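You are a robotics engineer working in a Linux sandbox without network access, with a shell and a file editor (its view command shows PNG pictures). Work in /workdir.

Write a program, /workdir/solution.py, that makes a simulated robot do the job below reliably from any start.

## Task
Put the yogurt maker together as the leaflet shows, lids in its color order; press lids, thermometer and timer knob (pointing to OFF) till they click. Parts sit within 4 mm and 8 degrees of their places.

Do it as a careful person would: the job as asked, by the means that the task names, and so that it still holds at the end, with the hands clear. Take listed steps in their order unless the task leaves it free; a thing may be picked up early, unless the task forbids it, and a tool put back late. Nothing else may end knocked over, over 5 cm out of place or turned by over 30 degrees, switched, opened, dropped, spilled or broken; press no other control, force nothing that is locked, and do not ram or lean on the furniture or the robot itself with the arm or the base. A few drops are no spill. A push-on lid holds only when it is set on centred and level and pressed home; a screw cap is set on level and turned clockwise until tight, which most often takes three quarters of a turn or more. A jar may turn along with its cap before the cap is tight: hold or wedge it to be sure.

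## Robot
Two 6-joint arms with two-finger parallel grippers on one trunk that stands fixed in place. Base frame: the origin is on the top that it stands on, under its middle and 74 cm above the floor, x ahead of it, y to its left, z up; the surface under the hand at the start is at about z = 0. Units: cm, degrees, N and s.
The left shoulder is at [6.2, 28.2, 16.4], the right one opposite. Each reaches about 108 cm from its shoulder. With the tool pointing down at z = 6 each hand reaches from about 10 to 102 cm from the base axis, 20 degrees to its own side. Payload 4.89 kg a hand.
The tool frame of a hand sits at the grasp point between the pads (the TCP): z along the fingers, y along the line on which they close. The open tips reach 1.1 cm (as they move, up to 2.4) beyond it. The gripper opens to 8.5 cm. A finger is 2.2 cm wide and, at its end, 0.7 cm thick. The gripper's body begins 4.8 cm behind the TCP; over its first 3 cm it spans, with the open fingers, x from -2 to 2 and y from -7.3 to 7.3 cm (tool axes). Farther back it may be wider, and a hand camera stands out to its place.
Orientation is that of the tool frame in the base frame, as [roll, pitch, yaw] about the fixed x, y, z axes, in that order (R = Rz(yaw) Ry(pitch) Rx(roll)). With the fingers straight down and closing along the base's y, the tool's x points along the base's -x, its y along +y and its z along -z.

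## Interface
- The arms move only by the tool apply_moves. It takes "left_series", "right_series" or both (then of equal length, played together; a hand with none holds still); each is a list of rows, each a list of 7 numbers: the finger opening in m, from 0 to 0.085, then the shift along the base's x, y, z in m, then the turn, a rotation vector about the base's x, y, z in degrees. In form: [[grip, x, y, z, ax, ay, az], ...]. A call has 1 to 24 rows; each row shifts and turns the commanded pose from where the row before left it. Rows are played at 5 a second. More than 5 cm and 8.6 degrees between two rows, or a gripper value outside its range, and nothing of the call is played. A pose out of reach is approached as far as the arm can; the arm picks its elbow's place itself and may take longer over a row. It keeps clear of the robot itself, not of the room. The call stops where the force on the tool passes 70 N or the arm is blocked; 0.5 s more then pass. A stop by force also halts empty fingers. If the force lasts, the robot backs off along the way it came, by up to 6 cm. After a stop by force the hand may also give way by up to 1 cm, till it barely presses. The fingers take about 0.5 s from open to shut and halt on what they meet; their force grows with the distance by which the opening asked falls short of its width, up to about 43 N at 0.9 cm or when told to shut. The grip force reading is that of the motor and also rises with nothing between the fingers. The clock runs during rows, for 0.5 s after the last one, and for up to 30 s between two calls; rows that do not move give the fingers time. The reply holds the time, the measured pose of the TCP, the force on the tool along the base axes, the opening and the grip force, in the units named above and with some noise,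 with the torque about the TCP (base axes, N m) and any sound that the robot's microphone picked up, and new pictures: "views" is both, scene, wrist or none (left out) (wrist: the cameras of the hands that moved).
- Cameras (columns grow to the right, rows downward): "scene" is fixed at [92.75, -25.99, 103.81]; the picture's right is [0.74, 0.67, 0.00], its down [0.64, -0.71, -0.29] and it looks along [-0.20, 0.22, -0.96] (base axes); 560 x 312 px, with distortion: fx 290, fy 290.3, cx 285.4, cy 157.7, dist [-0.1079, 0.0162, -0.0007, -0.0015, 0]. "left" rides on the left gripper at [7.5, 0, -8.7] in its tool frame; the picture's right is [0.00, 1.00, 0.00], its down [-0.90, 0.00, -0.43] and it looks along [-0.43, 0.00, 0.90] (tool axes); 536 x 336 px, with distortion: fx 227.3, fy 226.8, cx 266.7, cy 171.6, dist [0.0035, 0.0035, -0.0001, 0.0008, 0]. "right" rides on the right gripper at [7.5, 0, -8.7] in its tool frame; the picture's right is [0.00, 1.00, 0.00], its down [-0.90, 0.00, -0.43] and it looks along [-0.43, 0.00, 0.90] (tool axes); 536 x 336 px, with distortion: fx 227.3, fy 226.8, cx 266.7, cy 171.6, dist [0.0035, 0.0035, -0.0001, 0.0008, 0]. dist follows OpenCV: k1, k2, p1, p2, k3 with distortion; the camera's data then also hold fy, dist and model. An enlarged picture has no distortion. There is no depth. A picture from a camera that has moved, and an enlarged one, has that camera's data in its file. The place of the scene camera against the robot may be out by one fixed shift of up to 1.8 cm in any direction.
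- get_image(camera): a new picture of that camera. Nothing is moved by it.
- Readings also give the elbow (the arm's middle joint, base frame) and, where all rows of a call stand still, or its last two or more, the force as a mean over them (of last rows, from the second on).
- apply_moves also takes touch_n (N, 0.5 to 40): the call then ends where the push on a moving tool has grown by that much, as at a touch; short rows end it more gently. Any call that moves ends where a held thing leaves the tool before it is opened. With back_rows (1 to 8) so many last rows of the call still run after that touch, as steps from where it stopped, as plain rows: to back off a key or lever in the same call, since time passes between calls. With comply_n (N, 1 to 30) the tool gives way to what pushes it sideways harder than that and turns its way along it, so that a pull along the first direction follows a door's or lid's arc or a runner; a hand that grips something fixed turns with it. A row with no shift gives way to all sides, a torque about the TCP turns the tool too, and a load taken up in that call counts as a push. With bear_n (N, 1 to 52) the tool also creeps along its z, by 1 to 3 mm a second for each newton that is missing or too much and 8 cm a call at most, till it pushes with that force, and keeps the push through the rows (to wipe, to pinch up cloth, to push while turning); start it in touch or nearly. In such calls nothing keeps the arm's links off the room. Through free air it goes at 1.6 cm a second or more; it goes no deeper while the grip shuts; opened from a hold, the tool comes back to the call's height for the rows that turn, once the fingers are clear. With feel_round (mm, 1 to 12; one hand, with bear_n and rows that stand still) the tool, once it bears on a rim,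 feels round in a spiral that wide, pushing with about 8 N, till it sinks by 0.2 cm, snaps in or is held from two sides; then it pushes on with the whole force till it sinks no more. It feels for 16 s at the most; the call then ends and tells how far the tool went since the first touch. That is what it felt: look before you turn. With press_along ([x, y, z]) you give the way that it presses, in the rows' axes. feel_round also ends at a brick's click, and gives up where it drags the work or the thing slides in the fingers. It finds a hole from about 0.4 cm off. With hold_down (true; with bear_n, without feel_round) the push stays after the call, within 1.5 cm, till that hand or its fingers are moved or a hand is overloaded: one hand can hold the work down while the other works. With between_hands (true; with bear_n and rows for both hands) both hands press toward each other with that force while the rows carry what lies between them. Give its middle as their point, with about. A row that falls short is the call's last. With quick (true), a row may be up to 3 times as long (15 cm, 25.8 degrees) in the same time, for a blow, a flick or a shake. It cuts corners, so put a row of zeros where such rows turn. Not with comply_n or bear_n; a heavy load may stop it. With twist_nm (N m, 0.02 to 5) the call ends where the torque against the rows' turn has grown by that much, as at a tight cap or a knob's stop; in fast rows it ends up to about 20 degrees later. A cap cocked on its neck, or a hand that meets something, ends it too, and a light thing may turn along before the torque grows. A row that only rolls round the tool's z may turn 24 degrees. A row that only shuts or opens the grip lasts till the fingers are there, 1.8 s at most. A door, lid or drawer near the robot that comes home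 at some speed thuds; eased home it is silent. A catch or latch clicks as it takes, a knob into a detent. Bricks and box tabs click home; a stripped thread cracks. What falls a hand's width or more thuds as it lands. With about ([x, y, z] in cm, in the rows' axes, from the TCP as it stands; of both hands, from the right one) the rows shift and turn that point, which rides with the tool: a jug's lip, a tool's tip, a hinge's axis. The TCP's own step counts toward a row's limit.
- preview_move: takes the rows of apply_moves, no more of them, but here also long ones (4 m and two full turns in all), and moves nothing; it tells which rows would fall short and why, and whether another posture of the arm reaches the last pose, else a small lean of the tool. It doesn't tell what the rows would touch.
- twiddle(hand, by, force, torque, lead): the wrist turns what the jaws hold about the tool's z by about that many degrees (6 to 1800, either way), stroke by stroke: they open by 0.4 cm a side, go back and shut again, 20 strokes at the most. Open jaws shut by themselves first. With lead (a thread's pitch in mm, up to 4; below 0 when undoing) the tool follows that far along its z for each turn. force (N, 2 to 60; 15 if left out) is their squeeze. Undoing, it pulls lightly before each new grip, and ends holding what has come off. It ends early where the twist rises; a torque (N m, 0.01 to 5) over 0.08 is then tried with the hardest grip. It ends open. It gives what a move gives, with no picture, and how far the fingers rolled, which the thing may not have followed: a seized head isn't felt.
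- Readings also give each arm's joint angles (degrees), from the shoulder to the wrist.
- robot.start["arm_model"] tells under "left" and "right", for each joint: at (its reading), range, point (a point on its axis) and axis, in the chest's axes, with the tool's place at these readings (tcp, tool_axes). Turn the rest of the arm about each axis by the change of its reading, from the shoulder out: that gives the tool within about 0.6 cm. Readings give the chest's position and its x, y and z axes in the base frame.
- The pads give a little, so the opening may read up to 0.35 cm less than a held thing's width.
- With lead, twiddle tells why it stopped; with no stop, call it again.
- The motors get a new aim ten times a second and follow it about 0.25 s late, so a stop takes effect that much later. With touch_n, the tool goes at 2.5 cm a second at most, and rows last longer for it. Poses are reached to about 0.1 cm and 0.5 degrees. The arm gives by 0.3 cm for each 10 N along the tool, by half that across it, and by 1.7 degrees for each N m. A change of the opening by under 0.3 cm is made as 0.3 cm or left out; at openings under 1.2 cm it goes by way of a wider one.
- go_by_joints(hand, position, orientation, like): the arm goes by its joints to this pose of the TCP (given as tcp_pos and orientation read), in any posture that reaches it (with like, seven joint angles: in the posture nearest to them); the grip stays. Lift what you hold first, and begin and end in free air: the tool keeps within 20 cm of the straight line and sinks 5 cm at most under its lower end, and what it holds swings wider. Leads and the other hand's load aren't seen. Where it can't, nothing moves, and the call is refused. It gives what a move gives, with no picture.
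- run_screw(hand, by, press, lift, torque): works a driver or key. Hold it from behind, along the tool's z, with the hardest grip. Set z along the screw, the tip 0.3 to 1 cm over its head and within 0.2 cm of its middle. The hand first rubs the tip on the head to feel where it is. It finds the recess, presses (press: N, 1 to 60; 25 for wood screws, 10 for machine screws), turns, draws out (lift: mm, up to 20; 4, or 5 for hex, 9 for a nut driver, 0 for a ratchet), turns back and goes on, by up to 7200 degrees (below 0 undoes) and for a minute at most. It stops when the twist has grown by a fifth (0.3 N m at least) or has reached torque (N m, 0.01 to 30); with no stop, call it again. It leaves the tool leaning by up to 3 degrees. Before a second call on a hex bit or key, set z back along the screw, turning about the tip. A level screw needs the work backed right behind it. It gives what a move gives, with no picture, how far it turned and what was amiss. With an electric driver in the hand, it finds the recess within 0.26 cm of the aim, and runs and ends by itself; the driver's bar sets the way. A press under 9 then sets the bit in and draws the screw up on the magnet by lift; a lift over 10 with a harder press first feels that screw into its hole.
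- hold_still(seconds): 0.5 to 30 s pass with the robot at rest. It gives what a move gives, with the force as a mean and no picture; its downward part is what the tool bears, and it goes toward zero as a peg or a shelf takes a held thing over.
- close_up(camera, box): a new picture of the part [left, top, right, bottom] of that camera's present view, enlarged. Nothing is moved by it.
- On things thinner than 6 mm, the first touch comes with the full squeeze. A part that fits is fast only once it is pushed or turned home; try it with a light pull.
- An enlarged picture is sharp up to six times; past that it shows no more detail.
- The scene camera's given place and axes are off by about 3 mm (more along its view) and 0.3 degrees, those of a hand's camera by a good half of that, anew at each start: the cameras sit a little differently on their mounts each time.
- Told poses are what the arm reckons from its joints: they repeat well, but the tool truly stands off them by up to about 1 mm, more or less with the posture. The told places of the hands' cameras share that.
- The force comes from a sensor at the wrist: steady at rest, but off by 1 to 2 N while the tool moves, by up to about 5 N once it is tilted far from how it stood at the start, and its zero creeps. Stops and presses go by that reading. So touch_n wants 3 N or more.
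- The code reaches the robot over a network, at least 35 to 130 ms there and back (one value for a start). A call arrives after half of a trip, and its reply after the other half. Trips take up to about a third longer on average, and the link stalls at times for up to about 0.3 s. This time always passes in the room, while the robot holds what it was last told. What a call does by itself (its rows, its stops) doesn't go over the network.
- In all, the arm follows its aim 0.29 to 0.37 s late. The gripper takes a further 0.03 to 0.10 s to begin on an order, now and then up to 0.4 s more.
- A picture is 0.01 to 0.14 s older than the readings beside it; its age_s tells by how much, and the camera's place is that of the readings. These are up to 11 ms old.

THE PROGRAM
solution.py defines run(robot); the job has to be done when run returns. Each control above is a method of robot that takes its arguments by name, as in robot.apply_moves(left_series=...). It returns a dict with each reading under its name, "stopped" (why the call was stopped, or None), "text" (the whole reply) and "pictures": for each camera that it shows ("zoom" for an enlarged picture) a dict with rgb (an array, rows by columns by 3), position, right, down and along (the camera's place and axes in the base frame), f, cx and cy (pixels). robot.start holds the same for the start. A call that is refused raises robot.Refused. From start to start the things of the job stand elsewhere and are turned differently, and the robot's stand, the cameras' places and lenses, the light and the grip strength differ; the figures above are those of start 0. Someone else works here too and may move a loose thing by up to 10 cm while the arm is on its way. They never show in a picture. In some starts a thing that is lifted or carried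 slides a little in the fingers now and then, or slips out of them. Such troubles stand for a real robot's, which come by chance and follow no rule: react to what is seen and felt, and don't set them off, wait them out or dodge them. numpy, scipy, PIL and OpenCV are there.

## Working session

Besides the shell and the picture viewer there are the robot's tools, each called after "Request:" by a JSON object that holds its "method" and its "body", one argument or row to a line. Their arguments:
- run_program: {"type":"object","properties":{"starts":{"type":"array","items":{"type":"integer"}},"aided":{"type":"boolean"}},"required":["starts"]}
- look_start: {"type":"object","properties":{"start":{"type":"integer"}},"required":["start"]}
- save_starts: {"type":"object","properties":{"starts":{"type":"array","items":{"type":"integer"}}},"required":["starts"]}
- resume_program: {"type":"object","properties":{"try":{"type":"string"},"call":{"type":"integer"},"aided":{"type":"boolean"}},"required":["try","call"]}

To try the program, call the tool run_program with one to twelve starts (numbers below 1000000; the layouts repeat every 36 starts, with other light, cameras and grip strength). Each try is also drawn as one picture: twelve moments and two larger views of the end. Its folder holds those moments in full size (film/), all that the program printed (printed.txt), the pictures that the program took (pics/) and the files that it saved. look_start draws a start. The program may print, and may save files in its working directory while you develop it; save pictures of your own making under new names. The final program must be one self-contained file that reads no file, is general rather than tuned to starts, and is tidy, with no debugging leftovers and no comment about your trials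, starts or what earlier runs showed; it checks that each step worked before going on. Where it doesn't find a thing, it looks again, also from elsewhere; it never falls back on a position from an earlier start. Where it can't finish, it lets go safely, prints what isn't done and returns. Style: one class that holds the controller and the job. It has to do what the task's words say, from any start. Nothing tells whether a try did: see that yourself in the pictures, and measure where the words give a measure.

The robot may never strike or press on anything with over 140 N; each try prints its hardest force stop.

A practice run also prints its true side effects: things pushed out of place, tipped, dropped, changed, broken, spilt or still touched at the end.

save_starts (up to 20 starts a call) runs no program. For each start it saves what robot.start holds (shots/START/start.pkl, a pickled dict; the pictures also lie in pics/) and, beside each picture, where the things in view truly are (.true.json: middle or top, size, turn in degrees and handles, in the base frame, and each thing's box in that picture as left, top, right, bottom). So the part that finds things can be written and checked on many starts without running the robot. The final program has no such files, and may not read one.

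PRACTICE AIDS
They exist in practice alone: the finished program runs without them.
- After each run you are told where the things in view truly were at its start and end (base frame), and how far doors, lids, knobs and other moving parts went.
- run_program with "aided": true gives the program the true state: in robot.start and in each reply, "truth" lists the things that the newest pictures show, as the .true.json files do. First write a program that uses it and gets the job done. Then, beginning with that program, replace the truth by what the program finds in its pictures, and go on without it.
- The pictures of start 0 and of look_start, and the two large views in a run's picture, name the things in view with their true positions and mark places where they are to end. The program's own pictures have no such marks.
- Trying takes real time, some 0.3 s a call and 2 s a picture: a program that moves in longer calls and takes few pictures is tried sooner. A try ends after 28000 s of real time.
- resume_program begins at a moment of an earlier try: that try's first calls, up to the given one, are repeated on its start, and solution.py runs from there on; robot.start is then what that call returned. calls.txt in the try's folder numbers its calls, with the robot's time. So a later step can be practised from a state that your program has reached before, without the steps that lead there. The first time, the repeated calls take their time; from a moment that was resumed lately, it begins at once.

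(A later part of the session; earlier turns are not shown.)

```bash
cd /workdir && cat src/30_shapes.py src/40_sight.py
```

```text
    # ---------------------------------------------------------------- shapes

    @staticmethod
    def ring(radius, z, centre=(0, 0), count=40):
        """Points, tangents and outward directions of a level circle."""
        a = (np.arange(count) + 0.5) * 2 * np.pi / count
        out = np.stack([np.cos(a), np.sin(a), 0 * a], 1)
        return np.array([*centre, z]) + radius * out, np.cross(UP, out), out

    @staticmethod
    def line(start, end, out, spacing):
        start, end = np.array(start, float), np.array(end, float)
        length = np.linalg.norm(end - start)
        count = max(1, int(round(length / spacing)))
        points = start + np.outer((np.arange(count) + 0.5) / count, end - start)
        return points, np.tile((end - start) / length, (count, 1)), np.tile(out, (count, 1))

    def oblong(self, x0, x1, y0, y1, z, spacing, corner=0.2):
        sides = [self.line((x0 + corner, y, z), (x1 - corner, y, z), (0.0, s, 0.0), spacing)
                 for y, s in ((y0, -1), (y1, 1))]
        sides += [self.line((x, y0 + corner, z), (x, y1 - corner, z), (s, 0.0, 0.0), spacing)
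                  for x, s in ((x0, -1), (x1, 1))]
        return tuple(np.concatenate(a) for a in zip(*sides))

    @staticmethod
    def wall_shown(curve, eye):
        return np.einsum("ij,ij->i", curve[2], eye - curve[0]) > 0

    @staticmethod
    def only(curve, keep):
        return tuple(a[keep] for a in curve)

    def skirt(self, curve, eye, depth):
        """The outline of a wall that hangs from a curve: its foot where it faces the eye."""
        return curve[0] - np.outer(self.wall_shown(curve, eye) * depth, UP), curve[1], curve[2]

    def flanks(self, radius, z0, z1, eye, centre=(0, 0), spacing=0.25):
        """The two straight outlines of an upright cylinder."""
        d = eye[:2] - centre
        swing = np.arccos(min(1.0, radius / max(np.linalg.norm(d), 1e-6)))
        sides = []
        for a in np.arctan2(d[1], d[0]) + np.array([-swing, swing]):
            out = np.array([np.cos(a), np.sin(a), 0.0])
            foot = np.array([*centre, 0.0]) + radius * out
            sides.append(self.line(foot + z0 * UP, foot + z1 * UP, out, spacing))
        both = tuple(np.concatenate(a) for a in zip(*sides))
        return self.only(both, np.full(len(both[0]), np.linalg.norm(d) > 0.2 * abs(eye[2] - z1)))

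    def drum(self, radius, z0, z1, eye, centre=(0, 0), count=40, fillet=0.0, face=False):
        """The outline of an upright cylinder with rounded edges; with face, all its nearer end too."""
        near, far, sign = (z1, z0, 1) if eye[2] > (z0 + z1) / 2 else (z0, z1, -1)
        end = self.ring(radius - fillet, near - sign * fillet, centre, count)
        points, tangents, outs = self.skirt(end, eye, near - far - 2 * sign * fillet)
        normals = np.cross(tangents, eye - points) * sign
        points = points + fillet * normals / np.linalg.norm(normals, axis=1, keepdims=True)
        curves = [(points, tangents, outs), self.flanks(radius, z0 + fillet, z1 - fillet, eye, centre)]
        if face:
            edge = self.ring(radius - 0.3 * fillet, near - 0.3 * sign * fillet, centre, count)
            curves.append(self.only(edge, self.wall_shown(edge, eye)))
        return tuple(np.concatenate(a) for a in zip(*curves))

    @staticmethod
    def dial_shown(eye):
        return eye[2] > 0.62 * np.linalg.norm(eye)

    def outline(self, kind, eye, fine=True):
        """The edges of a part as seen from an eye in its frame: points, tangents, outsides, tints."""
        if kind == "base":
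            inner = self.oblong(-11.6, 11.6, -8.1, 8.1, RIM_Z, 0.8, 0.8)
            curves = [(self.skirt(self.oblong(-11.99, 11.99, -8.49, 8.49, RIM_Z, 0.8, 0.4), eye, 0.7), "green"),
                      (self.skirt((inner[0], inner[1], -inner[2]), eye, 0.55), "green")]
            hidden = -8.5 - max(0.0, eye[1] + 8.5) * (RIM_Z - PANEL_Z) / (eye[2] - RIM_Z) - 0.2
            for (x0, y0, x1, y1), out, tint in PANEL_EDGES:
                edge = self.line((x0, y0, PANEL_Z - 0.02), (x1, y1, PANEL_Z - 0.02), (*out, 0.0), 0.45)
                curves.append((self.only(edge, edge[0][:, 1] < hidden), tint))
        elif kind == "shaft":
            curves = [(self.ring(PIN_R, SHAFT_H, count=24), "any")]
        elif kind == "rack":
            rims = [self.ring(HOLE_R, PLATE_H, hole, 28) for hole in HOLES]
            rims = [(p, t, -o) for p, t, o in rims] + [self.oblong(-10.6, 10.6, -7.1, 7.1, PLATE_H, 0.7)]
            curves = [(self.skirt(c, eye, PLATE_T), "any") for c in rims]
        elif kind == "knob":
            curves = [(self.drum(KNOB_R, 0, KNOB_H, eye, fillet=0.25), "dark"),
                      (self.oblong(0.075, 1.31, -0.156, 0.156, KNOB_H - 0.01, 0.06, 0.08), "light")]
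        elif kind == "jar":
            points, tangents, outs = self.ring(MOUTH_R, JAR_H, count=50)
            sideways = np.cross(tangents, eye - points)
            sideways /= np.linalg.norm(sideways, axis=1, keepdims=True)
            curves = [((points + side * BEAD_R * sideways, tangents, side * sideways), "any") for side in (1, -1)]
            walls = self.drum(JAR_R, 0, 5.2, eye, count=60, fillet=0.38), self.drum(BODY_R, FOOT_0, 5.2, eye, fillet=FOOT_F)
            curves += [(self.only(wall, (wall[0][:, 2] < top) & fine), "any") for wall, top in zip(walls, (4.5, 2.0))]
        elif kind in LABELS:
            face = self.ring(LID_R - 0.074, LID_H + 0.03, count=60)
            curves = [(self.drum(LID_R, 0, LID_H, eye, count=60, fillet=0.05), kind),
                      (self.only(face, self.wall_shown(face, eye)), "light")]
        elif kind == "cover":
            curves = [(self.drum(HANDLE_R, COVER_H - 0.15, HANDLE_H, eye, fillet=0.2), "green"),
                      (self.drum(GROMMET_R, COVER_H, GROMMET_H, eye, (GROMMET_X, 0)), "dark")]
        elif kind == "holder":
            curves = [(self.flanks(HOLDER_R, 0.6, HOLDER_H - 0.3, eye), "dark"),
                      (self.ring(BORE_R, HOLDER_H, count=16), "dark"),
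                      (self.ring(HOLDER_R, HOLDER_H, count=20), "any")]
        elif kind == "grommet":
            curves = [(self.drum(GROMMET_R, COVER_H - GROMMET_H, 0, eye), "dark")]
        else:
            stem = self.flanks(STEM_R, -HEAD_H - STEM_L + 0.3, -HEAD_H - 0.1, eye, spacing=0.2)
            if eye[2] > -HEAD_H:
                behind = (-HEAD_H - stem[0][:, 2]) / (eye[2] - stem[0][:, 2]) * np.linalg.norm(eye[:2])
                stem = self.only(stem, behind > HEAD_R + 0.2)
            if fine and self.dial_shown(eye):
                tick = self.oblong(1.065, 1.38, -0.045, 0.045, 0.0, 0.08, 0.02)
                curves = [(tuple(a @ turn("z", angle).T for a in tick), "dark") for angle in np.arange(-45, 226, 22.5)]
                curves.append((self.ring(0.16, 0.074, count=16), "dark"))
            else:
                curves = [(self.drum(HEAD_R, -HEAD_H, 0, eye, fillet=0.1, face=True), "any"), (stem, "any")]
        points, tangents, outs = (np.concatenate([c[k] for c, _ in curves]) for k in range(3))
        return points, tangents, outs, np.concatenate([np.full(len(c[0]), t, object) for c, t in curves])

    def patches(self, kind):
        """Places on a part that show (+1) or lack (-1) a colour, in groups of equal weight."""
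        def disc(radius, z, centre=(0, 0)):
            return np.concatenate([self.ring(radius * k, z, centre, n)[0] for k, n in ((0.35, 3), (0.75, 8))])

        def round_(radius, z, centre=(0, 0)):
            return self.ring(radius, z, centre, 12)[0]

        if kind == "base":
            groups = [(self.oblong(-11.8, 11.8, -8.3, 8.3, RIM_Z, 2.5)[0], "green", 1),
                      (self.oblong(-10.6, 10.6, -7.1, 7.1, RIM_Z, 4)[0], "green", -1),
                      (self.line((3, -11.6, PANEL_Z), (11, -11.6, PANEL_Z), UP, 1.5)[0], "green", 1)]
            return groups + [(self.line((a, -11.65, PANEL_Z), (b, -11.65, PANEL_Z), UP, 0.9)[0], colour, 1)
                             for colour, (a, b) in LABELS.items()]
        if kind == "rack":
            plate = [(x, y, PLATE_H) for x in (-10, -3.6, 3.6, 10) for y in (-6.4, -3.9, 3.9, 6.4)]
            plate += [(x, 0, PLATE_H) for x in (-9.5, -7.2, 0, 7.2, 9.5)]
            holes = np.concatenate([self.ring(1.7, PLATE_H, hole, 4)[0] for hole in HOLES])
            return [(np.array(plate), "hole", -1), (holes, "hole", 1)]
        if kind == "knob":
            return [(disc(KNOB_R, KNOB_H), "dark", 1), (round_(KNOB_R + 1.0, KNOB_H), "dark", -1),
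                    (self.line((0.3, 0, KNOB_H), (1.3, 0, KNOB_H), UP, 0.25)[0], "line", 1)]
        if kind == "jar":
            return [(self.ring(MOUTH_R, JAR_H, count=28)[0], "line", 1),
                    (self.ring(MOUTH_R, JAR_H, count=20)[0], "line", 1), (round_(1.4, JAR_H), "line", -1)]
        if kind in LABELS:
            return [(disc(LID_R, LID_H), kind, 1), (round_(LID_R - 0.35, LID_H), kind, 1),
                    (round_(LID_R + 0.9, LID_H), kind, -1)]
        if kind == "cover":
            return [(disc(HANDLE_R, HANDLE_H), "green", 1), (round_(HANDLE_R + 1.6, HANDLE_H), "green", -1),
                    (self.ring(0.62, GROMMET_H, (GROMMET_X, 0), 8)[0], "dark", 1),
                    (round_(GROMMET_R + 0.8, GROMMET_H, (GROMMET_X, 0)), "dark", -1)]
        if kind == "holder":
            return [(self.ring(0.08, HOLDER_H, count=3)[0], "spot", 1), (round_(0.56, HOLDER_H), "spot", -1)]
        return []

    # ---------------------------------------------------------------- seeing

    def make_view(self, hand, picture, tool, gap):
        """A picture with its camera, the tool's pose and a mask of what the fingers leave free."""
        axes = np.stack([picture["right"], picture["down"], picture["along"]], 1)
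        view = SimpleNamespace(
            hand=hand, rgb=np.asarray(picture["rgb"], np.float32), tool=tool, gap=gap,
            told=frame(picture["position"], Rotation.from_matrix(axes).as_matrix()),
            focal=np.array([picture["f"], picture.get("fy", picture["f"])]),
            centre=np.array([picture["cx"], picture["cy"]]), dist=picture.get("dist"))
        view.pose = view.told @ self.mount[hand]
        view.free = np.zeros(view.rgb.shape[:2], np.uint8)
        view.free[2:-2, 2:-2] = 1
        tip, half = tip_reach(gap), gap / 2
        for side in (-1, 1):
            for x, y0, y1, z0, z1 in ((1.2, half - 0.1, half + 0.85, tip - 4, tip + 0.1),
                                      (1.0, half, half + 1.35, tip - 4, tip - 0.8),
                                      (1.8, half - 0.1, half + 3.4, -5.2, tip - 3.9), (1.8, 0, 8, -7, -5)):
                self.hide(view, carry(tool, [(a, side * b, c) for a in (-x, x) for b in (y0, y1) for c in (z0, z1)]))
        return view

    def hide(self, view, points):
        """Marks the picture as not to be trusted within the hull of some points."""
        pixels = np.clip(self.project(view, points), -4000, 4000).astype(np.int32)
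        cv2.fillConvexPoly(view.free, cv2.convexHull(pixels), 0)

    @staticmethod
    def project(view, points, pose=None):
        pose = view.pose if pose is None else pose
        local = (points - pose[:3, 3]) @ pose[:3, :3]
        flat = local[..., :2] / np.maximum(local[..., 2:], 0.5)
        if view.dist is not None:
            k1, k2, p1, p2 = view.dist[:4]
            x, y = np.clip(flat[..., 0], -3, 3), np.clip(flat[..., 1], -3, 3)
            r2 = x * x + y * y
            gain = 1 + k1 * r2 + k2 * r2 * r2
            flat = np.stack([x * gain + 2 * p1 * x * y + p2 * (r2 + 2 * x * x),
                             y * gain + 2 * p2 * x * y + p1 * (r2 + 2 * y * y)], -1)
        return flat * view.focal + view.centre

    @staticmethod
    def sample(image, pixels):
        pixels = np.asarray(pixels, np.float32)
        flat = pixels.reshape(len(pixels), -1, 2)
        values = cv2.remap(image, flat[..., 0], flat[..., 1], cv2.INTER_LINEAR)
        return values.reshape(pixels.shape[:-1] + image.shape[2:])

    def plan_view(self, view, place, xs, ys):
        """The picture laid out on the x-y plane of a pose, and where it can be trusted."""
        points = carry(place, np.stack([*np.meshgrid(xs, ys), np.zeros((len(ys), len(xs)))], -1))
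        pixels = self.project(view, points)
        ratio = view.focal[0] * (xs[1] - xs[0]) / abs((view.pose[:3, 3] - place[:3, 3]) @ place[:3, 2])
        rgb = cv2.GaussianBlur(view.rgb, (0, 0), 0.4 * ratio) if ratio > 1.5 else view.rgb
        return self.sample(rgb, pixels), self.sample(view.free, pixels).astype(np.float32)

    @staticmethod
    def cue(name, rgb, cell):
        """How much each cell of a plan view shows a colour or a kind of mark, from 0 to 1."""
        log = np.log(cv2.GaussianBlur(rgb, (0, 0), 0.6) + 8)
        a, b, level = log[..., 0] - log[..., 1], log[..., 2] - log[..., 1], log.mean(2)
        if name == "green":
            return ramp(-a - b, 0.06, 0.13) * ramp(b - a, -0.3, -0.18)
        if name == "red":
            return ramp(a + b, 0.06, 0.18) * ramp(a, 0.1, 0.2)
        if name == "blue":
            return ramp(b - a, 0.13, 0.24)
        if name == "yellow":
            return ramp(a - b, 0.15, 0.28) * ramp(-0.5 * b - a, -0.02, 0.04)
        if name in ("cos", "sin"):
            gx, gy = cv2.Sobel(log, -1, 1, 0) / 8, cv2.Sobel(log, -1, 0, 1) / 8
            power = (gx * gx + gy * gy).mean(2) + 0.018 ** 2
            field = (gx * gx - gy * gy if name == "cos" else 2 * gx * gy).mean(2) / power
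            return cv2.GaussianBlur(field, (0, 0), 0.7)
        width, operation, low, high = {"line": (0.8, cv2.MORPH_TOPHAT, 0.04, 0.16),
                                       "spot": (1.0, cv2.MORPH_BLACKHAT, 0.15, 0.5),
                                       "hole": (6.5, cv2.MORPH_BLACKHAT, 0.1, 0.3),
                                       "dark": (4.6, cv2.MORPH_BLACKHAT, 0.25, 0.55)}[name]
        size = 2 * int(round(width / cell / 2)) + 1
        kernel = cv2.getStructuringElement(cv2.MORPH_ELLIPSE if size < 15 else cv2.MORPH_RECT, (size, size))
        return ramp(cv2.morphologyEx(level, operation, kernel), low, high)

    def search(self, views, kind, stances, centre, reach, count=1):
        """The best matches of a part about a centre, as (score, pose); stances give height and rotation."""
        cell, rim = (0.25, 20) if kind in ("base", "rack") else (0.125, 9 if kind == "cover" else 6)
        inner, pad = int(reach / cell), int(rim / cell)
        size, steps = 2 * inner + 1, np.arange(-inner - pad, inner + pad + 1) * cell
        plans, layers = {}, {}

        def layer(k, level, name):
            if (k, level) not in plans:
                plans[k, level] = self.plan_view(views[k], frame((*centre[:2], level * 0.2)), steps, steps)
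            if (k, level, name) not in layers:
                rgb, free = plans[k, level]
                values = self.cue(name, rgb, cell)
                if name in ("cos", "sin"):
                    layers[k, level, name] = values * cv2.erode(free, np.ones((5, 5)))
                else:
                    layers[k, level, name] = (2 * values - 1) * free
            return layers[k, level, name]

        def add(total, k, point, name, weight):
            column, row = np.round(point[:2] / cell).astype(int) + pad
            window = layer(k, int(round(point[2] / 0.2)), name)[row:row + size, column:column + size]
            total += np.float32(weight) * window

        groups = self.patches(kind)
        best, which = np.full((size, size), -9, np.float32), np.zeros((size, size), int)
        for index, stance in enumerate(stances):
            total = np.zeros((size, size), np.float32)
            for k, view in enumerate(views):
                for points, name, sign in groups:
                    for point in carry(stance, points):
                        add(total, k, point, name, sign / len(points))
                eye = view.pose[:3, 3] - (*centre[:2], 0)
                points, tangents = self.outline(kind, carry(inverse(stance), eye), fine=False)[:2]
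                pick = np.linspace(0, len(points) - 1, 40 if cell < 0.2 else 70).astype(int)
                for point, tangent in zip(carry(stance, points[pick]), tangents[pick] @ stance[:3, :3].T):
                    flat = tangent[:2] - tangent[2] * (eye - point)[:2] / (eye - point)[2]
                    angle = 2 * np.arctan2(flat[1], flat[0])
                    add(total, k, point, "cos", -np.cos(angle) / len(pick))
                    add(total, k, point, "sin", -np.sin(angle) / len(pick))
            which[total > best] = index
            best = np.maximum(best, total)
        best /= len(views) * (len(groups) + 1)
        found = []
        for _ in range(count):
            row, column = np.unravel_index(np.argmax(best), best.shape)
            shift = (centre[0] + (column - inner) * cell, centre[1] + (row - inner) * cell, 0)
            found.append((float(best[row, column]), frame(shift) @ stances[which[row, column]]))
            cv2.circle(best, (int(column), int(row)), int(2.0 / cell), -9, -1)
        return found

    def trace(self, view, kind, pose, reach):
        """Looks for the part's edges in a picture, within a reach (cm) of where a pose puts them."""
        points, tangents, outs, tints = self.outline(kind, carry(inverse(pose), view.pose[:3, 3]))
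        pixels = self.project(view, carry(pose, points))
        along = self.project(view, carry(pose, points + 0.01 * tangents)) - pixels
        outward = self.project(view, carry(pose, points + 0.01 * outs)) - pixels
        along /= np.linalg.norm(along, axis=1, keepdims=True) + 1e-9
        across = along[:, ::-1] * (1, -1)
        across *= np.where(np.sum(across * outward, 1, keepdims=True) < 0, -1, 1)
        scale = view.focal[0] / np.linalg.norm(carry(pose, points.mean(0)) - view.pose[:3, 3])
        span = max(reach * scale, 1.5)
        offsets = np.arange(-int(2 * span + 6), int(2 * span + 6) + 1) * 0.5
        grid = (pixels[:, None, None] + offsets[None, :, None, None] * across[:, None, None]
                + np.array([-1.2, 0, 1.2])[None, None, :, None] * along[:, None, None])
        profiles = self.sample(view.rgb, grid).mean(2)
        free = cv2.erode(self.sample(view.free, grid[:, :, 1]), np.ones((1, 5))) > 0
        if kind in LABELS:
            profiles[tints == kind] *= 130 / (profiles[tints == kind].mean(2, keepdims=True) + 15)
        slope = -2 * gaussian_filter1d(profiles, 1.8, 1, order=1)
        response = np.where((tints == "any")[:, None], np.sqrt(np.mean(slope ** 2, 2)),
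                            np.einsum("nsc,nc->ns", slope, np.array([TINT[t] for t in tints], np.float32)))
        response = np.maximum(response, 0)
        peak = np.zeros_like(free)
        peak[:, 1:-1] = (response[:, 1:-1] > response[:, :-2]) & (response[:, 1:-1] >= response[:, 2:])
        peak &= free & (np.abs(offsets) <= span)
        merit = np.sqrt(response) * peak * np.exp(-0.7 * (offsets / span) ** 2)
        rows, k = np.arange(len(points)), np.clip(np.argmax(merit, 1), 1, len(offsets) - 2)
        before, top, after = (response[rows, k + d] for d in (-1, 0, 1))
        offset = offsets[k] + 0.25 * (after - before) / np.maximum(2 * top - before - after, 1e-6)
        seen = free[:, np.abs(offsets) <= 1].all(1)
        trust = ramp(top, 1.0, 3.5) * (merit[rows, k] > 0) * seen
        offset = np.where(trust > 0, offset, 0)
        return SimpleNamespace(points=points, pixels=pixels, across=across, offset=offset, trust=trust, seen=seen,
                               scale=scale, support=peak * ramp(response, 0.7, 12.0) ** 0.5)

    def vote(self, view, kind, pose, freedom, axes):
        """The pose, within some freedom of a given one, whose edges find the most support in a picture."""
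        points = self.outline(kind, carry(inverse(pose), view.pose[:3, 3]))[0]
        size = np.linalg.norm(points - points.mean(0), axis=1).max()
        loose = np.array(freedom) > 0
        trials = np.random.default_rng(0).uniform(-1, 1, (min(20000, 300 * 3 ** loose.sum()), 6)).astype(np.float32)
        for share in (1.0, 0.3):
            limit, pivot = share * np.array(freedom), carry(pose, points.mean(0))
            reach = np.linalg.norm(limit[:3]) + size * np.radians(limit[3:].max())
            t = self.trace(view, kind, pose, reach)
            moved = [self.project(view, carry(nudged(pose, 0.1 * step, axes, pivot), t.points)) for step in np.diag(limit)]
            slopes = np.sum((np.array(moved) - t.pixels) * t.across, 2).astype(np.float32) / 0.1
            blur = max(1.5, 1.2 * np.mean(np.linalg.norm(slopes, axis=0)) / len(trials) ** (1 / loose.sum()) * 2)
            support = np.minimum(gaussian_filter1d(t.support, blur, 1) * blur * 2.5, 1)
            width = support.shape[1]
            columns = np.clip(np.rint(2 * trials @ slopes).astype(int) + width // 2, 0, width - 1)
            score = support[np.arange(len(support)), columns].mean(1) - 0.01 * share * (trials ** 2 @ loose)
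            pose = nudged(pose, limit * trials[np.argmax(score)], axes, pivot)
        return pose

    def refine(self, views, kind, start, freedom, axes=np.eye(3), mount=False):
        """Fits a part's pose to its edges in some pictures, and on request the camera's mount too.

        freedom limits the shift along and the turn about each of the axes. The result holds the
        pose, the share of the outline that is in view and the share of that which was found.
        """
        spread = np.array([*freedom, *[0.17 * mount] * 6], float)
        loose = spread > 0
        if not mount:
            start = self.vote(views[0], kind, start, freedom, axes)
        pivot = carry(start, self.outline(kind, carry(inverse(start), views[0].pose[:3, 3]))[0].mean(0))

        def unpack(x):
            full = np.zeros(12)
            full[loose] = x * spread[loose]
            return nudged(start, full[:6], axes, pivot), nudged(np.eye(4), full[6:], np.eye(3), np.zeros(3))

        def misfit(x):
            pose, camera = unpack(x)
            errors = []
            for view, t in zip(views, traces):
                pixels = self.project(view, carry(pose, t.points), view.told @ camera if mount else None)
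                error = (np.sum((pixels - t.pixels) * t.across, 1) - t.offset) / (0.25 * reach * t.scale + 0.15)
                errors.append(t.trust * np.sign(error) * np.sqrt(np.log1p(error * error)))
            return np.concatenate(errors + [0.5 * x])

        x = np.zeros(loose.sum())
        for reach in (0.8, 0.8, 0.5, 0.5, 0.3, 0.15, 0.1, 0) if mount else (0.09, 0.09, 0):
            pose, camera = unpack(x)
            if mount:
                for view in views:
                    view.pose = view.told @ camera
            traces = [self.trace(view, kind, pose, reach or 0.1) for view in views]
            if reach:
                x = least_squares(misfit, x, method="lm", xtol=1e-4, ftol=1e-5, max_nfev=300).x
        seen = np.concatenate([t.seen for t in traces])
        hits = np.concatenate([t.trust * (np.abs(t.offset) < max(1.0, 0.05 * t.scale)) for t in traces])
        return SimpleNamespace(pose=pose, mount=camera, seen=seen.mean(), match=hits.sum() / max(seen.sum(), 1))
```

```bash
cd /workdir && cat src/45_find.py
```

```text
    def look(self, at=None, span=0.0):
        """A picture of the working hand's camera, if wanted enlarged to a span (cm) about a point."""
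        hand, lens, zoom = self.hand, self.lens[self.hand], 1.0
        if at is not None:
            camera = self.tool() @ inverse(lens.tool) @ lens.told
            size = np.array(lens.free.shape[::-1], float)
            zoom = min(size[1] * np.linalg.norm(at - camera[:3, 3]) / (span * lens.focal[1]), 3.0)
        if zoom > 1.15:
            half = size / (2 * zoom)
            middle = np.clip(self.project(lens, np.asarray(at), camera), half, size - half)
            box = np.round([*(middle - half), *(middle + half)]).astype(int).tolist()
            picture = self.robot.close_up(camera=hand, box=box)["pictures"]["zoom"]
        else:
            picture = self.robot.get_image(camera=hand)["pictures"][hand]
        return self.make_view(hand, picture, self.tool(), self.gap())

    def close_look(self, kind, pose):
        top, span = {"thermometer": (-1.5, 9), "rack": (0, 30), "cover": (0, 30), "knob": (0, 5)}.get(kind, (0, 7.5))
        return self.look(carry(pose, (0, 0, GRASP[kind][3] + top)), span)

    # ---------------------------------------------------------------- finding

    @staticmethod
    def stances(kind, z=TRAY_Z):
        """The ways in which a part may rest on a surface."""
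        if kind == "thermometer":
            rests = ((90, HEAD_R), (68, 2.05), (145, 0.5), (180, 0.0))
            return [frame((0, 0, z + HOLDER_H + HEAD_H - 0.1))] + [
                frame((0, 0, z + height), turn("z", yaw) @ turn("y", lean))
                for lean, height in rests for yaw in np.arange(0, 360, {145: 15, 180: 360}.get(lean, 7.5))]
        span, step = {"base": (360, 3), "rack": (180, 3), "cover": (360, 2.5), "knob": (360, 12)}.get(kind, (1, 1))
        return [frame((0, 0, z), yaw=yaw) for yaw in np.arange(0, span, step)]

    def by_needle(self, view, pose):
        """A thermometer's pose, turned about its stem as the red needle in a picture tells."""
        rings = np.stack([self.ring(radius, 0.05, count=120)[0] for radius in (0.45, 0.6, 0.75)])
        rgb = self.sample(view.rgb, self.project(view, carry(pose, rings))) + 8
        redness = gaussian_filter1d(np.log(rgb[..., 0] / rgb[..., 1]).mean(0), 1.5, mode="wrap")
        return pose @ frame(yaw=3 * (np.argmax(redness) + 0.5) - NEEDLE_AT)

    def measure(self, view, kind, guess, reach=0.45):
        """The pose of a part that rests near a guess, or None if it isn't there."""
        freedom = (1, 1, 0, 0, 0, {"base": 3, "rack": 3, "cover": 3, "knob": 10, "thermometer": 10}.get(kind, 0))
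        if kind == "thermometer" and tilt(guess) > 15:
            freedom = (1, 1, 0.3, 8, 8, 8)
        elif kind == "thermometer":
            guess = self.refine([view], kind, self.by_needle(view, guess), freedom, reaches=(reach, 0.2)).pose
            guess, reach = self.by_needle(view, guess), 0.2
        fit = self.refine([view], kind, guess, freedom, reaches=(reach, min(reach, 0.3), 0.2, 0.12))
        return fit.pose if fit.match > 0.5 and fit.seen > 0.1 else None

    def find_base(self):
        """Finds the base, and on its known shape how each hand's camera sits on its mount."""
        for shift in (0, 8, -8):
            views = []
            for self.hand in ("left", "right"):
                self.travel(frame((52 + shift, (30 - abs(shift)) * SIDE[self.hand], 36), downward(0)))
                views.append(self.look())
            score, self.base.pose = self.search(views, "base", self.stances("base", 0.0), (57, 0), 24)[0]
            if score > 0.3 and all(self.calibrate(far) for far in views):
                return
        raise RuntimeError("the base is not in sight")

    def calibrate(self, far):
        self.use(far.hand)
        near = []
        for yaw in (0, 110, -110):
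            self.travel(frame((*self.base.pose[:2, 3], CRUISE_Z), downward(yaw)))
            near.append(self.look())
        start = self.search(near, "base", self.stances("base", 0.0), self.base.pose[:2, 3], 11)[0][1]
        fit = self.refine(near + [far], "base", start, (1, 1, 0, 0, 0, 3),
                          reaches=(0.8, 0.8, 0.5, 0.5, 0.3, 0.15, 0.1), mount=True)
        self.base.pose, self.mount[far.hand] = fit.pose, fit.mount
        return fit.match > 0.7

    def survey(self):
        """Lists the parts that lie loose on the working hand's side of the base."""
        hand, side = self.hand, SIDE[self.hand]
        centre = self.base.pose[:2, 3] + (4, 30 * side)
        views = []
        for (ahead, out), yaw in (((-2, -4), 0), ((3, 0), 60)):
            self.travel(frame((centre[0] + ahead, centre[1] + out * side, 29), downward(yaw * side)))
            views.append(self.look())
        self.loose = [part for part in self.loose if part.hand != hand]
        for kind, count in STOCK[hand].items():
            count -= sum(part.kind == kind for part in self.fitted)
            for score, pose in self.search(views, kind, self.stances(kind), centre, 22, count):
                if score > LEAST_SCORE.get(kind, 0.5):
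                    self.loose.append(SimpleNamespace(kind=kind, pose=pose, hand=hand))
                    if kind in LABELS or kind == "cover":
                        for view in views:
                            self.hide_part(view, kind, pose)

    def hide_part(self, view, kind, pose):
        top = self.bulk(kind)
        self.hide(view, carry(pose, np.concatenate([top, top * (1.03, 1.03, kind in ("rack", "thermometer"))])))

    # ---------------------------------------------------------------- room

    def bulk(self, kind):
        """Points on the upper edges of a part."""
        if kind == "base":
            curves = [self.oblong(-12, 12, -8.5, 8.5, RIM_Z, 0.5), self.oblong(-11.6, 11.6, -8.1, 8.1, RIM_Z, 0.5)]
        elif kind == "rack":
            curves = [self.oblong(-10.6, 10.6, -7.1, 7.1, PLATE_H, 0.5)]
            curves += [self.ring(0.7, POST_H, (x, 0), 8) for x in (-3.6, 3.6)]
        elif kind == "cover":
            curves = [self.oblong(-11.4, 11.4, -7.9, 7.9, COVER_H, 0.5), self.ring(HANDLE_R, HANDLE_H)]
        elif kind == "thermometer":
            curves = [self.ring(HEAD_R, 0), self.ring(HEAD_R, -HEAD_H), self.line(-UP, -5 * UP, UP, 0.4)]
        else:
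            curves = [self.ring(*{"knob": (KNOB_R, KNOB_H), "jar": (JAR_R, JAR_H),
                                  "holder": (HOLDER_R, HOLDER_H)}.get(kind, (LID_R, LID_H)))]
        return np.concatenate([curve[0] for curve in curves])

    def obstacles(self, *but):
        things = [self.base] + self.loose + self.fitted
        return np.concatenate([carry(t.pose, self.bulk(t.kind)) for t in things if not any(t is b for b in but)])

    @staticmethod
    def clearance(tool, opening, points):
        """The least distance of the gripper from some points, on its way to a pose along its own axis."""
        x, y, z = carry(inverse(tool), points).T
        half, tip = opening / 2, tip_reach(opening - 1.3)
        boxes = ((-1.1, 1.1, half + 0.8, tip), (-1.1, 1.1, half + 1.3, tip - 1), (-2, 2, half + 3.2, tip - 4),
                 (-2, 2, 7.3, -4.8), (-4.2, 4.2, 4.2, -7.8), (3, 10.5, 3, -6.5))
        least = 9.0
        for x0, x1, side, front in boxes:
            outside = np.stack([np.maximum(x0 - x, x - x1), np.abs(y) - side, z - front])
            least = min(least, np.min(np.linalg.norm(np.maximum(outside, 0), axis=0) + np.minimum(outside.max(0), 0)))
        return float(least)

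    def merit(self, tool, opening, points):
        """How good a tool pose is: room counts most, then an easy wrist."""
        room = self.clearance(tool, opening, points)
        return min(room, 0.3) * 4 + min(room, 1.2) - abs(self.yaw(tool)) / 400 - self.strain(tool)
```

```bash
cd /workdir && cat src/50_job.py dev/hook.py
```

```text
    # ---------------------------------------------------------------- taking

    @staticmethod
    def need(value, trouble):
        if value is None or value is False:
            raise RuntimeError(trouble)
        return value

    @staticmethod
    def grasp_pose(kind, pose, yaw):
        width, _, tips, _ = GRASP[kind]
        return frame(carry(pose, (0, 0, tips)) + tip_reach(width) * UP, downward(yaw))

    def plan(self, part, seat):
        """The hand's yaws for taking an upright part and for setting it on its seat."""
        kind, points = part.kind, self.obstacles(part)

        def taking(yaw):
            return self.merit(self.grasp_pose(kind, part.pose, yaw), GRASP[kind][1], points)

        def setting(yaw):
            return self.merit(self.grasp_pose(kind, seat, yaw), GRASP[kind][1] - 0.5, points)

        if kind in ROUND:
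            yaws = np.arange(-150.0, 151, 5)
            return max(yaws, key=taking), max(yaws, key=setting)
        own, wanted = heading(part.pose[:3, 0]), heading(seat[:3, 0])
        across = {"rack": (0, 180), "knob": (75, 105, 255, 285), "cover": (180,)}.get(kind, np.arange(0, 360, 10))
        pairs = [(wrap(own + a), wrap(wanted + a + flip)) for a in across for flip in (0, 180 * (kind == "rack"))]
        return max(pairs, key=lambda pair: taking(pair[0]) + setting(pair[1]))

    def sight(self, part, yaw):
        """Measures a loose part from above it."""
        kind, big = part.kind, part.kind in ("rack", "cover")
        top = carry(part.pose, (0, 0, GRASP[kind][3]))
        self.travel(frame(top + (14 if big else 9) * UP, downward(yaw)))
        view = self.look(top, 30 if big else 14)
        if kind != "thermometer":
            stances = self.stances(kind, part.pose[2, 3])
        else:
            stances = self.stances(kind) + [frame(part.pose[2, 3] * UP, part.pose[:3, :3])]
        pose = self.search([view], kind, stances, part.pose[:2, 3], 2.5)[0][1]
        part.pose = self.need(self.measure(view, kind, pose), f"the {kind} is not where it was")

    def take(self, part, tool, width, opening, depth):
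        """Closes in on a part along the tool's axis from a depth away, and grips it."""
        kind, before = part.kind, part.pose
        self.grip[self.hand] = opening
        self.travel(backed(tool, depth), exact=True)
        part.pose = self.need(self.measure(self.close_look(kind, before), kind, before), f"the {kind} has moved")
        tool = frame(part.pose[:3, 3] - before[:3, 3]) @ tool
        self.need(self.feel(tool) < 0.25, f"the fingers met something at the {kind}")
        self.fingers(width - 1.0)
        self.need(abs(self.gap() - width) < 0.4, f"the {kind} is not between the pads")
        pose = self.need(self.measure(self.close_look(kind, part.pose), kind, part.pose), f"the {kind} is held askew")
        self.load = SimpleNamespace(part=part, held=inverse(self.tool()) @ pose, width=self.gap(),
                                    opening=opening, origin=pose)

    def pick(self, part, seat):
        """Takes an upright part; gives the tool's rotation for setting it down."""
        width, opening, tips, top = GRASP[part.kind]
        yaw, final = self.plan(part, seat)
        self.take(part, self.grasp_pose(part.kind, part.pose, yaw), width, opening, top - tips + 1.0)
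        return downward(final)

    def check_load(self):
        """Measures the held part in the fingers anew; tells how far it has slid."""
        kind, held = self.load.part.kind, self.load.held
        self.need(abs(self.gap() - self.load.width) < 0.5, f"the {kind} slipped out")
        view = self.close_look(kind, self.tool() @ held)
        spin, axes = {"knob": 8, "thermometer": 4, "cover": 2, "rack": 1}.get(kind, 0), view.tool[:3, :3]
        fit = self.refine([view], kind, view.tool @ held, (0.3, 0.1, 0, 0, 0, spin), axes)
        if fit.match < 0.7 or apart(fit.pose, view.tool @ held) > 0.12:
            fits = [self.refine([view], kind, view.tool @ frame((0, 0, slide)) @ held, (0.3, 0.1, 0.5, 1, 5, spin), axes)
                    for slide in (0, 0.4, 0.8, 1.2)]
            best = max(fits, key=lambda f: f.match)
            fit = best if best.match > fit.match + 0.1 else fit
        self.load.held = inverse(view.tool) @ fit.pose
        return float(np.linalg.norm(self.load.held[:3, 3] - held[:3, 3]))

    # ---------------------------------------------------------------- setting down

    def aim(self, seat, rotation, any_turn=False):
        """The tool's pose, near a rotation, that puts the held part on a seat."""
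        kind, held = self.load.part.kind, self.load.held
        wanted = seat[:3, :3].T @ rotation @ held[:3, :3]
        spin = heading((wanted[0, 0] + wanted[1, 1], wanted[1, 0] - wanted[0, 1]))
        if not any_turn and kind not in ROUND:
            spin = 180 * round(spin / 180) * (kind == "rack")
        return seat @ frame(yaw=spin) @ inverse(held)

    def let_go(self):
        self.load.part.pose = self.tool() @ self.load.held
        self.fingers(self.load.opening - 0.5)
        self.load = None

    def push(self, most):
        """Pushes down ever harder, till something snaps or a force (N) is reached, and eases off."""
        rest, count = self.reply[self.hand + "_wrist_force"][2], 0
        while count < 14 and not self.snapped and self.reply[self.hand + "_wrist_force"][2] - rest < most:
            count += 1
            if self.play([[0, 0, -0.1, 0, 0, 0]] * 2):
                break
        self.play([[0, 0, 0.05 * count, 0, 0, 0]] * 4)

    def press(self, part):
        """Presses on a part's top with the shut finger tips."""
        self.go(lifted(self.tool(), 2.5))
        self.fingers(0)
        pad = frame(carry(part.pose, (0, 0, GRASP[part.kind][3])) + tip_reach(0) * UP, downward(self.yaw(self.tool())))
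        self.go(lifted(pad, 1.0), exact=True)
        self.need(self.feel(lifted(pad, -0.8), pace=0.2) > 0.1, f"the {part.kind} is not under the finger tips")
        self.push(50)

    def find_seat(self, host, place):
        """Measures the part that the held one goes onto; gives the seat."""
        kind, seat = self.load.part.kind, host.pose @ place
        view = self.close_look("jar", host.pose) if host.kind == "jar" else self.look()
        free, pose = view.free.copy(), view.tool @ self.load.held
        if kind != "cover":
            self.hide_part(view, kind, pose)
        if kind == "rack":
            windows = np.zeros_like(free)
            for hole in HOLES:
                rim = self.project(view, carry(pose, self.ring(HOLE_R - 0.3, PLATE_H - 0.15, hole)[0]))
                cv2.fillConvexPoly(windows, rim.astype(np.int32), 1)
            view.free |= free & windows
        host.pose = self.need(self.measure(view, host.kind, host.pose), f"the {host.kind} is not where it was")
        seat = host.pose @ place
        if kind in SOCKET:
            socket, depth = SOCKET[kind]
            pose = self.measure(self.look(lifted(seat, -depth)[:3, 3], 7), socket, lifted(seat, -depth), 0.3)
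            seat = lifted(self.need(pose, f"the {socket} is not in sight"), depth)
        return seat

    def enter(self, host, place, rotation, short=0.0):
        """Carries the held part to its seat and lowers it till it bears, or is short of the seat by so much."""
        kind = self.load.part.kind
        entry, leant = ENTRY[kind], rotation[2, 2] > -0.9
        for _ in range(4):
            lookout = self.aim(host.pose @ place, rotation, leant)
            self.travel(lifted(frame(-3.5 * leaning(self.yaw(lookout), 0)[:, 0] * (not leant)) @ lookout, entry + 4))
            self.check_load()
            seat = self.find_seat(host, place)
            goal = self.aim(seat, rotation, leant)
            self.go(lifted(goal, entry + 4), lifted(goal, entry + 1.0), exact=True)
            if self.check_load() > 0.12:
                continue
            self.snapped = False
            left = self.feel(lifted(goal, short or -0.6)) + (short or -0.6)
            if left > short + 0.5 and kind in SOCKET and not leant:
                self.play([[0] * 6] * 3, bear_n=10, feel_round=3)
                left = self.feel(lifted(self.tool(), -left - 0.6)) - 0.6 if self.tool()[2, 3] < goal[2, 3] + left - 0.15 else left
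            if left < short + 0.5:
                return seat
            self.go(lifted(self.tool(), entry + 4 - left), pace=1.5)
        raise RuntimeError(f"the {kind} does not go onto its seat")

    def stand_up(self, part, cover, place):
        """Lays a tipped thermometer out in the open, takes it with a leaning hand and stands it in the grommet."""
        spot = frame((*np.mean(self.emptied, 0)[:2], TRAY_Z + HEAD_R), turn("z", 90) @ turn("y", 90))
        if apart(part.pose, spot) > 3 or abs(wrap(heading(part.pose[:3, 2]) - 90)) > 30 or tilt(part.pose) > 100:
            points, lean = self.obstacles(part), max(0.0, tilt(part.pose) - 130)
            ways = [(frame(carry(part.pose, (0, 0, -down)) - (tip_reach(width) - 0.6) * turned[:, 2], turned), width)
                    for down, width in ((0.6, 2 * HEAD_R), (0.2, 2 * HEAD_R), (2.8, 2 * STEM_R), (3.6, 2 * STEM_R))
                    for turned in (leaning(heading(part.pose[:3, 2]) + a, lean * sign) for a, sign in ((0, 1), (180, -1)))
                    if tilt(part.pose) < 110 or down > 2]
            tool, width = max(ways, key=lambda way: self.merit(way[0], way[1] + 1.2, points) + way[1] / 20)
            self.take(part, tool, width, width + 1.2, 4.5)
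            self.go(lifted(self.tool(), 2), pace=1.0)
            goal = self.aim(spot, downward(self.yaw(tool) + 90 - heading(part.pose[:3, 2])), True)
            self.travel(lifted(goal, 2.0))
            self.check_load()
            self.feel(lifted(self.aim(spot, goal[:3, :3], True), -0.5), 3.0)
            self.let_go()
            self.go(backed(self.tool(), 4))
            self.sight(part, 90)
        turned = leaning(heading(part.pose[:3, 2]), 45)
        middle = carry(part.pose, (0, 0, -HEAD_H / 2))
        self.take(part, frame(middle + 0.15 * UP - (tip_reach(2 * HEAD_R) - 1.1) * turned[:, 2], turned), 2 * HEAD_R, 5.0, 4.0)
        self.go(lifted(self.tool(), 2), pace=1.0)
        points, seat = self.obstacles(part), lifted(cover.pose @ place, 1.0)
        rotation = max((leaning(yaw, -45) for yaw in np.arange(-150, 151, 30)),
                       key=lambda r: self.merit(self.aim(seat, r, True), 5.0, points) + r[1, 0])
        part.pose = lifted(self.enter(cover, place, rotation, short=1.0), 0.3)
        seat = part.pose
        self.let_go()
        part.pose = seat
        self.go(backed(self.tool(), 4))
        self.sight(part, self.yaw(self.tool()))

    # ---------------------------------------------------------------- the job

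    def put(self, part, host, place):
        """Takes a loose part, sets it on its seat, presses it home if it snaps, and looks at the result."""
        kind, seat = part.kind, host.pose @ place
        self.grip[self.hand] = GRASP[kind][1]
        self.sight(part, 0 if tilt(part.pose) > 15 else self.plan(part, seat)[0])
        if kind in LABELS:
            self.emptied.append(part.pose[:3, 3])
        if tilt(part.pose) > 15:
            self.stand_up(part, host, place)
        rotation = self.pick(part, seat)
        if kind == "thermometer" and apart(part.pose, seat) < 0.5:
            seat = frame((*part.pose[:2, 3], seat[2, 3]), seat[:3, :3])
            self.go(lifted(self.tool(), 0.6), lifted(self.aim(seat, rotation), 1.0), exact=True)
            self.feel(lifted(self.aim(seat, rotation), -0.6))
        else:
            self.go(lifted(self.tool(), 2), pace=1.0)
            seat = self.enter(host, place, rotation)
        if kind in SNAPS:
            self.push(12)
        self.let_go()
        if kind in SNAPS and not self.snapped:
            self.press(part)
        self.go(lifted(self.tool(), 8))
        part.pose = self.need(self.measure(self.close_look(kind, seat), kind, seat), f"the {kind} is not on its seat")
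        self.need(self.snapped or kind not in SNAPS, f"the {kind} did not click")

    def fit(self, kind, host, place):
        self.use("right" if kind in STOCK["right"] else "left")
        for _ in range(4):
            try:
                if not any(p.kind == kind for p in self.loose):
                    self.survey()
                part = self.need(min((p for p in self.loose if p.kind == kind), default=None,
                                     key=lambda p: apart(p.pose, self.base.pose)), f"no {kind} is in sight")
                self.put(part, host, place)
                self.loose = [p for p in self.loose if p is not part]
                self.fitted.append(part)
                return part
            except RuntimeError as trouble:
                print("Trying again:", trouble)
                self.load = None
                self.fingers(GRASP[kind][1])
                self.go(lifted(self.tool(), 5))
                self.survey()
        raise RuntimeError("gave up on the " + kind)

    def run(self):
        self.find_base()
        base = self.base
        self.fit("knob", base, frame((*SHAFT, PANEL_Z), yaw=180))
        rack = self.fit("rack", base, frame((0, 0, WELL_Z)))
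        jars = [self.fit("jar", rack, frame((*hole, 0))) for hole in HOLES]
        for jar, colour in zip(jars, ["red", "red", "yellow", "yellow", "blue", "blue"]):
            self.fit(colour, jar, frame((0, 0, JAR_H - LID_SINK)))
        cover = self.fit("cover", base, frame((0, 0, LEDGE_Z)))
        self.fit("thermometer", cover, frame((GROMMET_X, 0, GROMMET_H + HEAD_H)))
        self.use(OTHER[self.hand])


def run(robot):
    YogurtMakerJob(robot).run()


# ---- development hooks
import pickle, sys
np.set_printoptions(precision=2, suppress=True, linewidth=200)
NAMES = {"base": "maker base", "rack": "jar rack", "jar": "yogurt jar", "cover": "clear cover", "thermometer": "thermometer",
         "red": "red jar lid", "yellow": "yellow jar lid", "blue": "blue jar lid", "knob": "knob"}
LOG, VIEWS = [], {}
_Job = YogurtMakerJob
class YogurtMakerJob(_Job):
    def make_view(self, hand, picture, tool, gap):
        v = super().make_view(hand, picture, tool, gap); v.picture = picture; v.truth = getattr(self.robot, "truth_now", None); v.index = getattr(self.robot, "shots", 0); v.mount = self.mount[hand]
        return v
    def note(self, what, kind, views, fit):
        v = views[-1]; e = ""
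        c = carry(fit.pose, {"base": (0, -2.15, 2.85), "rack": (0, 0, 2.3), "jar": (0, 0, 3.4), "cover": (0, 0, 3.85), "thermometer": (0, 0, -2.5), "knob": (0, 0, .8)}.get(kind, (0, 0, .62)))
        T = [t for t in (v.truth or []) if NAMES.get(kind, "?") in t["name"]]
        t = min(T, key=lambda t: np.linalg.norm(c - t["centre"])) if T else None
        if t: e = f"err {c - t['centre']} yaw {wrap(heading(fit.pose[:3, 0]) - t['yaw']):.1f} truetilt {t['tilt']}"
        print(f"  #{v.index} c{self.robot.calls} {what} {kind} at {fit.pose[:3, 3]} yaw {heading(fit.pose[:3, 0]):.1f} tilt {tilt(fit.pose):.1f} m{fit.match:.2f} s{fit.seen:.2f} {e}")
        LOG.append(dict(what=what, kind=kind, pose=fit.pose, match=fit.match, true=t, index=v.index,
                        views=[dict(hand=v.hand, picture=v.picture, tool=v.tool, gap=v.gap, free=np.packbits(v.free), pose=v.pose, truth=v.truth) for v in views]))
    def refine(self, views, kind, *a, **k):
        fit = super().refine(views, kind, *a, **k); f = sys._getframe(1); who = f.f_code.co_name
        if who in ("measure", "<listcomp>"): who = f.f_back.f_code.co_name
        self.note(who, kind, views, fit)
        if k.get("mount"): print("  mount", fit.mount[:3, 3], Rotation.from_matrix(fit.mount[:3, :3]).as_rotvec(degrees=True))
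        return fit
    def search(self, views, kind, *a, **k):
        found = super().search(views, kind, *a, **k)
        for score, pose in found: self.note("search-" + sys._getframe(1).f_code.co_name, kind, views, SimpleNamespace(pose=pose, match=score, seen=0))
        return found
    def feel(self, *a, **k):
        left = super().feel(*a, **k); print(f"  c{self.robot.calls} feel in {sys._getframe(1).f_code.co_name} left {left:.2f} F {self.reply[self.hand + '_wrist_force']}"); return left
    def push(self, most):
        z = self.tool()[2, 3]; self.robot.peak = 0; super().push(most); print(f"  c{self.robot.calls} push {most} peak {self.robot.peak} dz {self.tool()[2, 3] - z:.2f} snapped {self.snapped}")
    def take(self, part, tool, *a):
        print(f"TAKE {part.kind} c{self.robot.calls} t={self.reply['time_s']} yaw {self.yaw(tool):.0f} lean {180 - tilt(tool):.0f} room {self.clearance(tool, a[1], self.obstacles(part)):.2f}")
        super().take(part, tool, *a); print("  gap", self.gap(), "held", self.load.held[:3, 3])
    def check_load(self):
        old = self.load.held; d = super().check_load(); new = self.load.held
        print("  SLID" if d > 0.12 else "  load", new[:3, 3] - old[:3, 3], Rotation.from_matrix(new[:3, :3] @ old[:3, :3].T).as_rotvec(degrees=True), "gap", self.gap()); return d
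    def fit(self, *a):
        part = super().fit(*a); print(f"DONE {part.kind} c{self.robot.calls} t={self.reply['time_s']} in base {carry(inverse(self.base.pose), part.pose[:3, 3])}")
        STATES[self.robot.calls] = pickle.dumps({k: v for k, v in self.__dict__.items() if k not in ("robot", "reply")})
        return part
STATES = {}
class Spy:
    def __init__(self, robot): self.r = robot; self.start = robot.start; self.Refused = robot.Refused; self.shots = self.calls = self.peak = 0; self.truth_now = None; self.final = {}
    def __getattr__(self, name):
        f = getattr(self.r, name)
        def g(**k):
            self.calls += 1
            r = f(**k)
            if r.get("pictures"): self.shots += 1; self.truth_now = r.get("truth")
            self.peak = max([self.peak] + [r[h + "_wrist_force"][2] for h in SIDE if h + "_wrist_force" in r])
            heard = [l for l in r["text"].split("\n") if any(w in l.lower() for w in ("sound", "heard", "snap", "click", "thud", "crack"))]
            if heard: print("  HEARD", r.get("time_s"), heard)
            if r.get("stopped") and "as much as was asked" not in r["stopped"]: print(f"  STOP c{self.calls}", r.get("time_s"), r["stopped"])
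            return r
        return g
def run(robot):
    try:
        YogurtMakerJob(Spy(robot)).run()
    finally:
        pickle.dump(LOG, open("log.pkl", "wb")); pickle.dump(STATES, open("states.pkl", "wb"))
```

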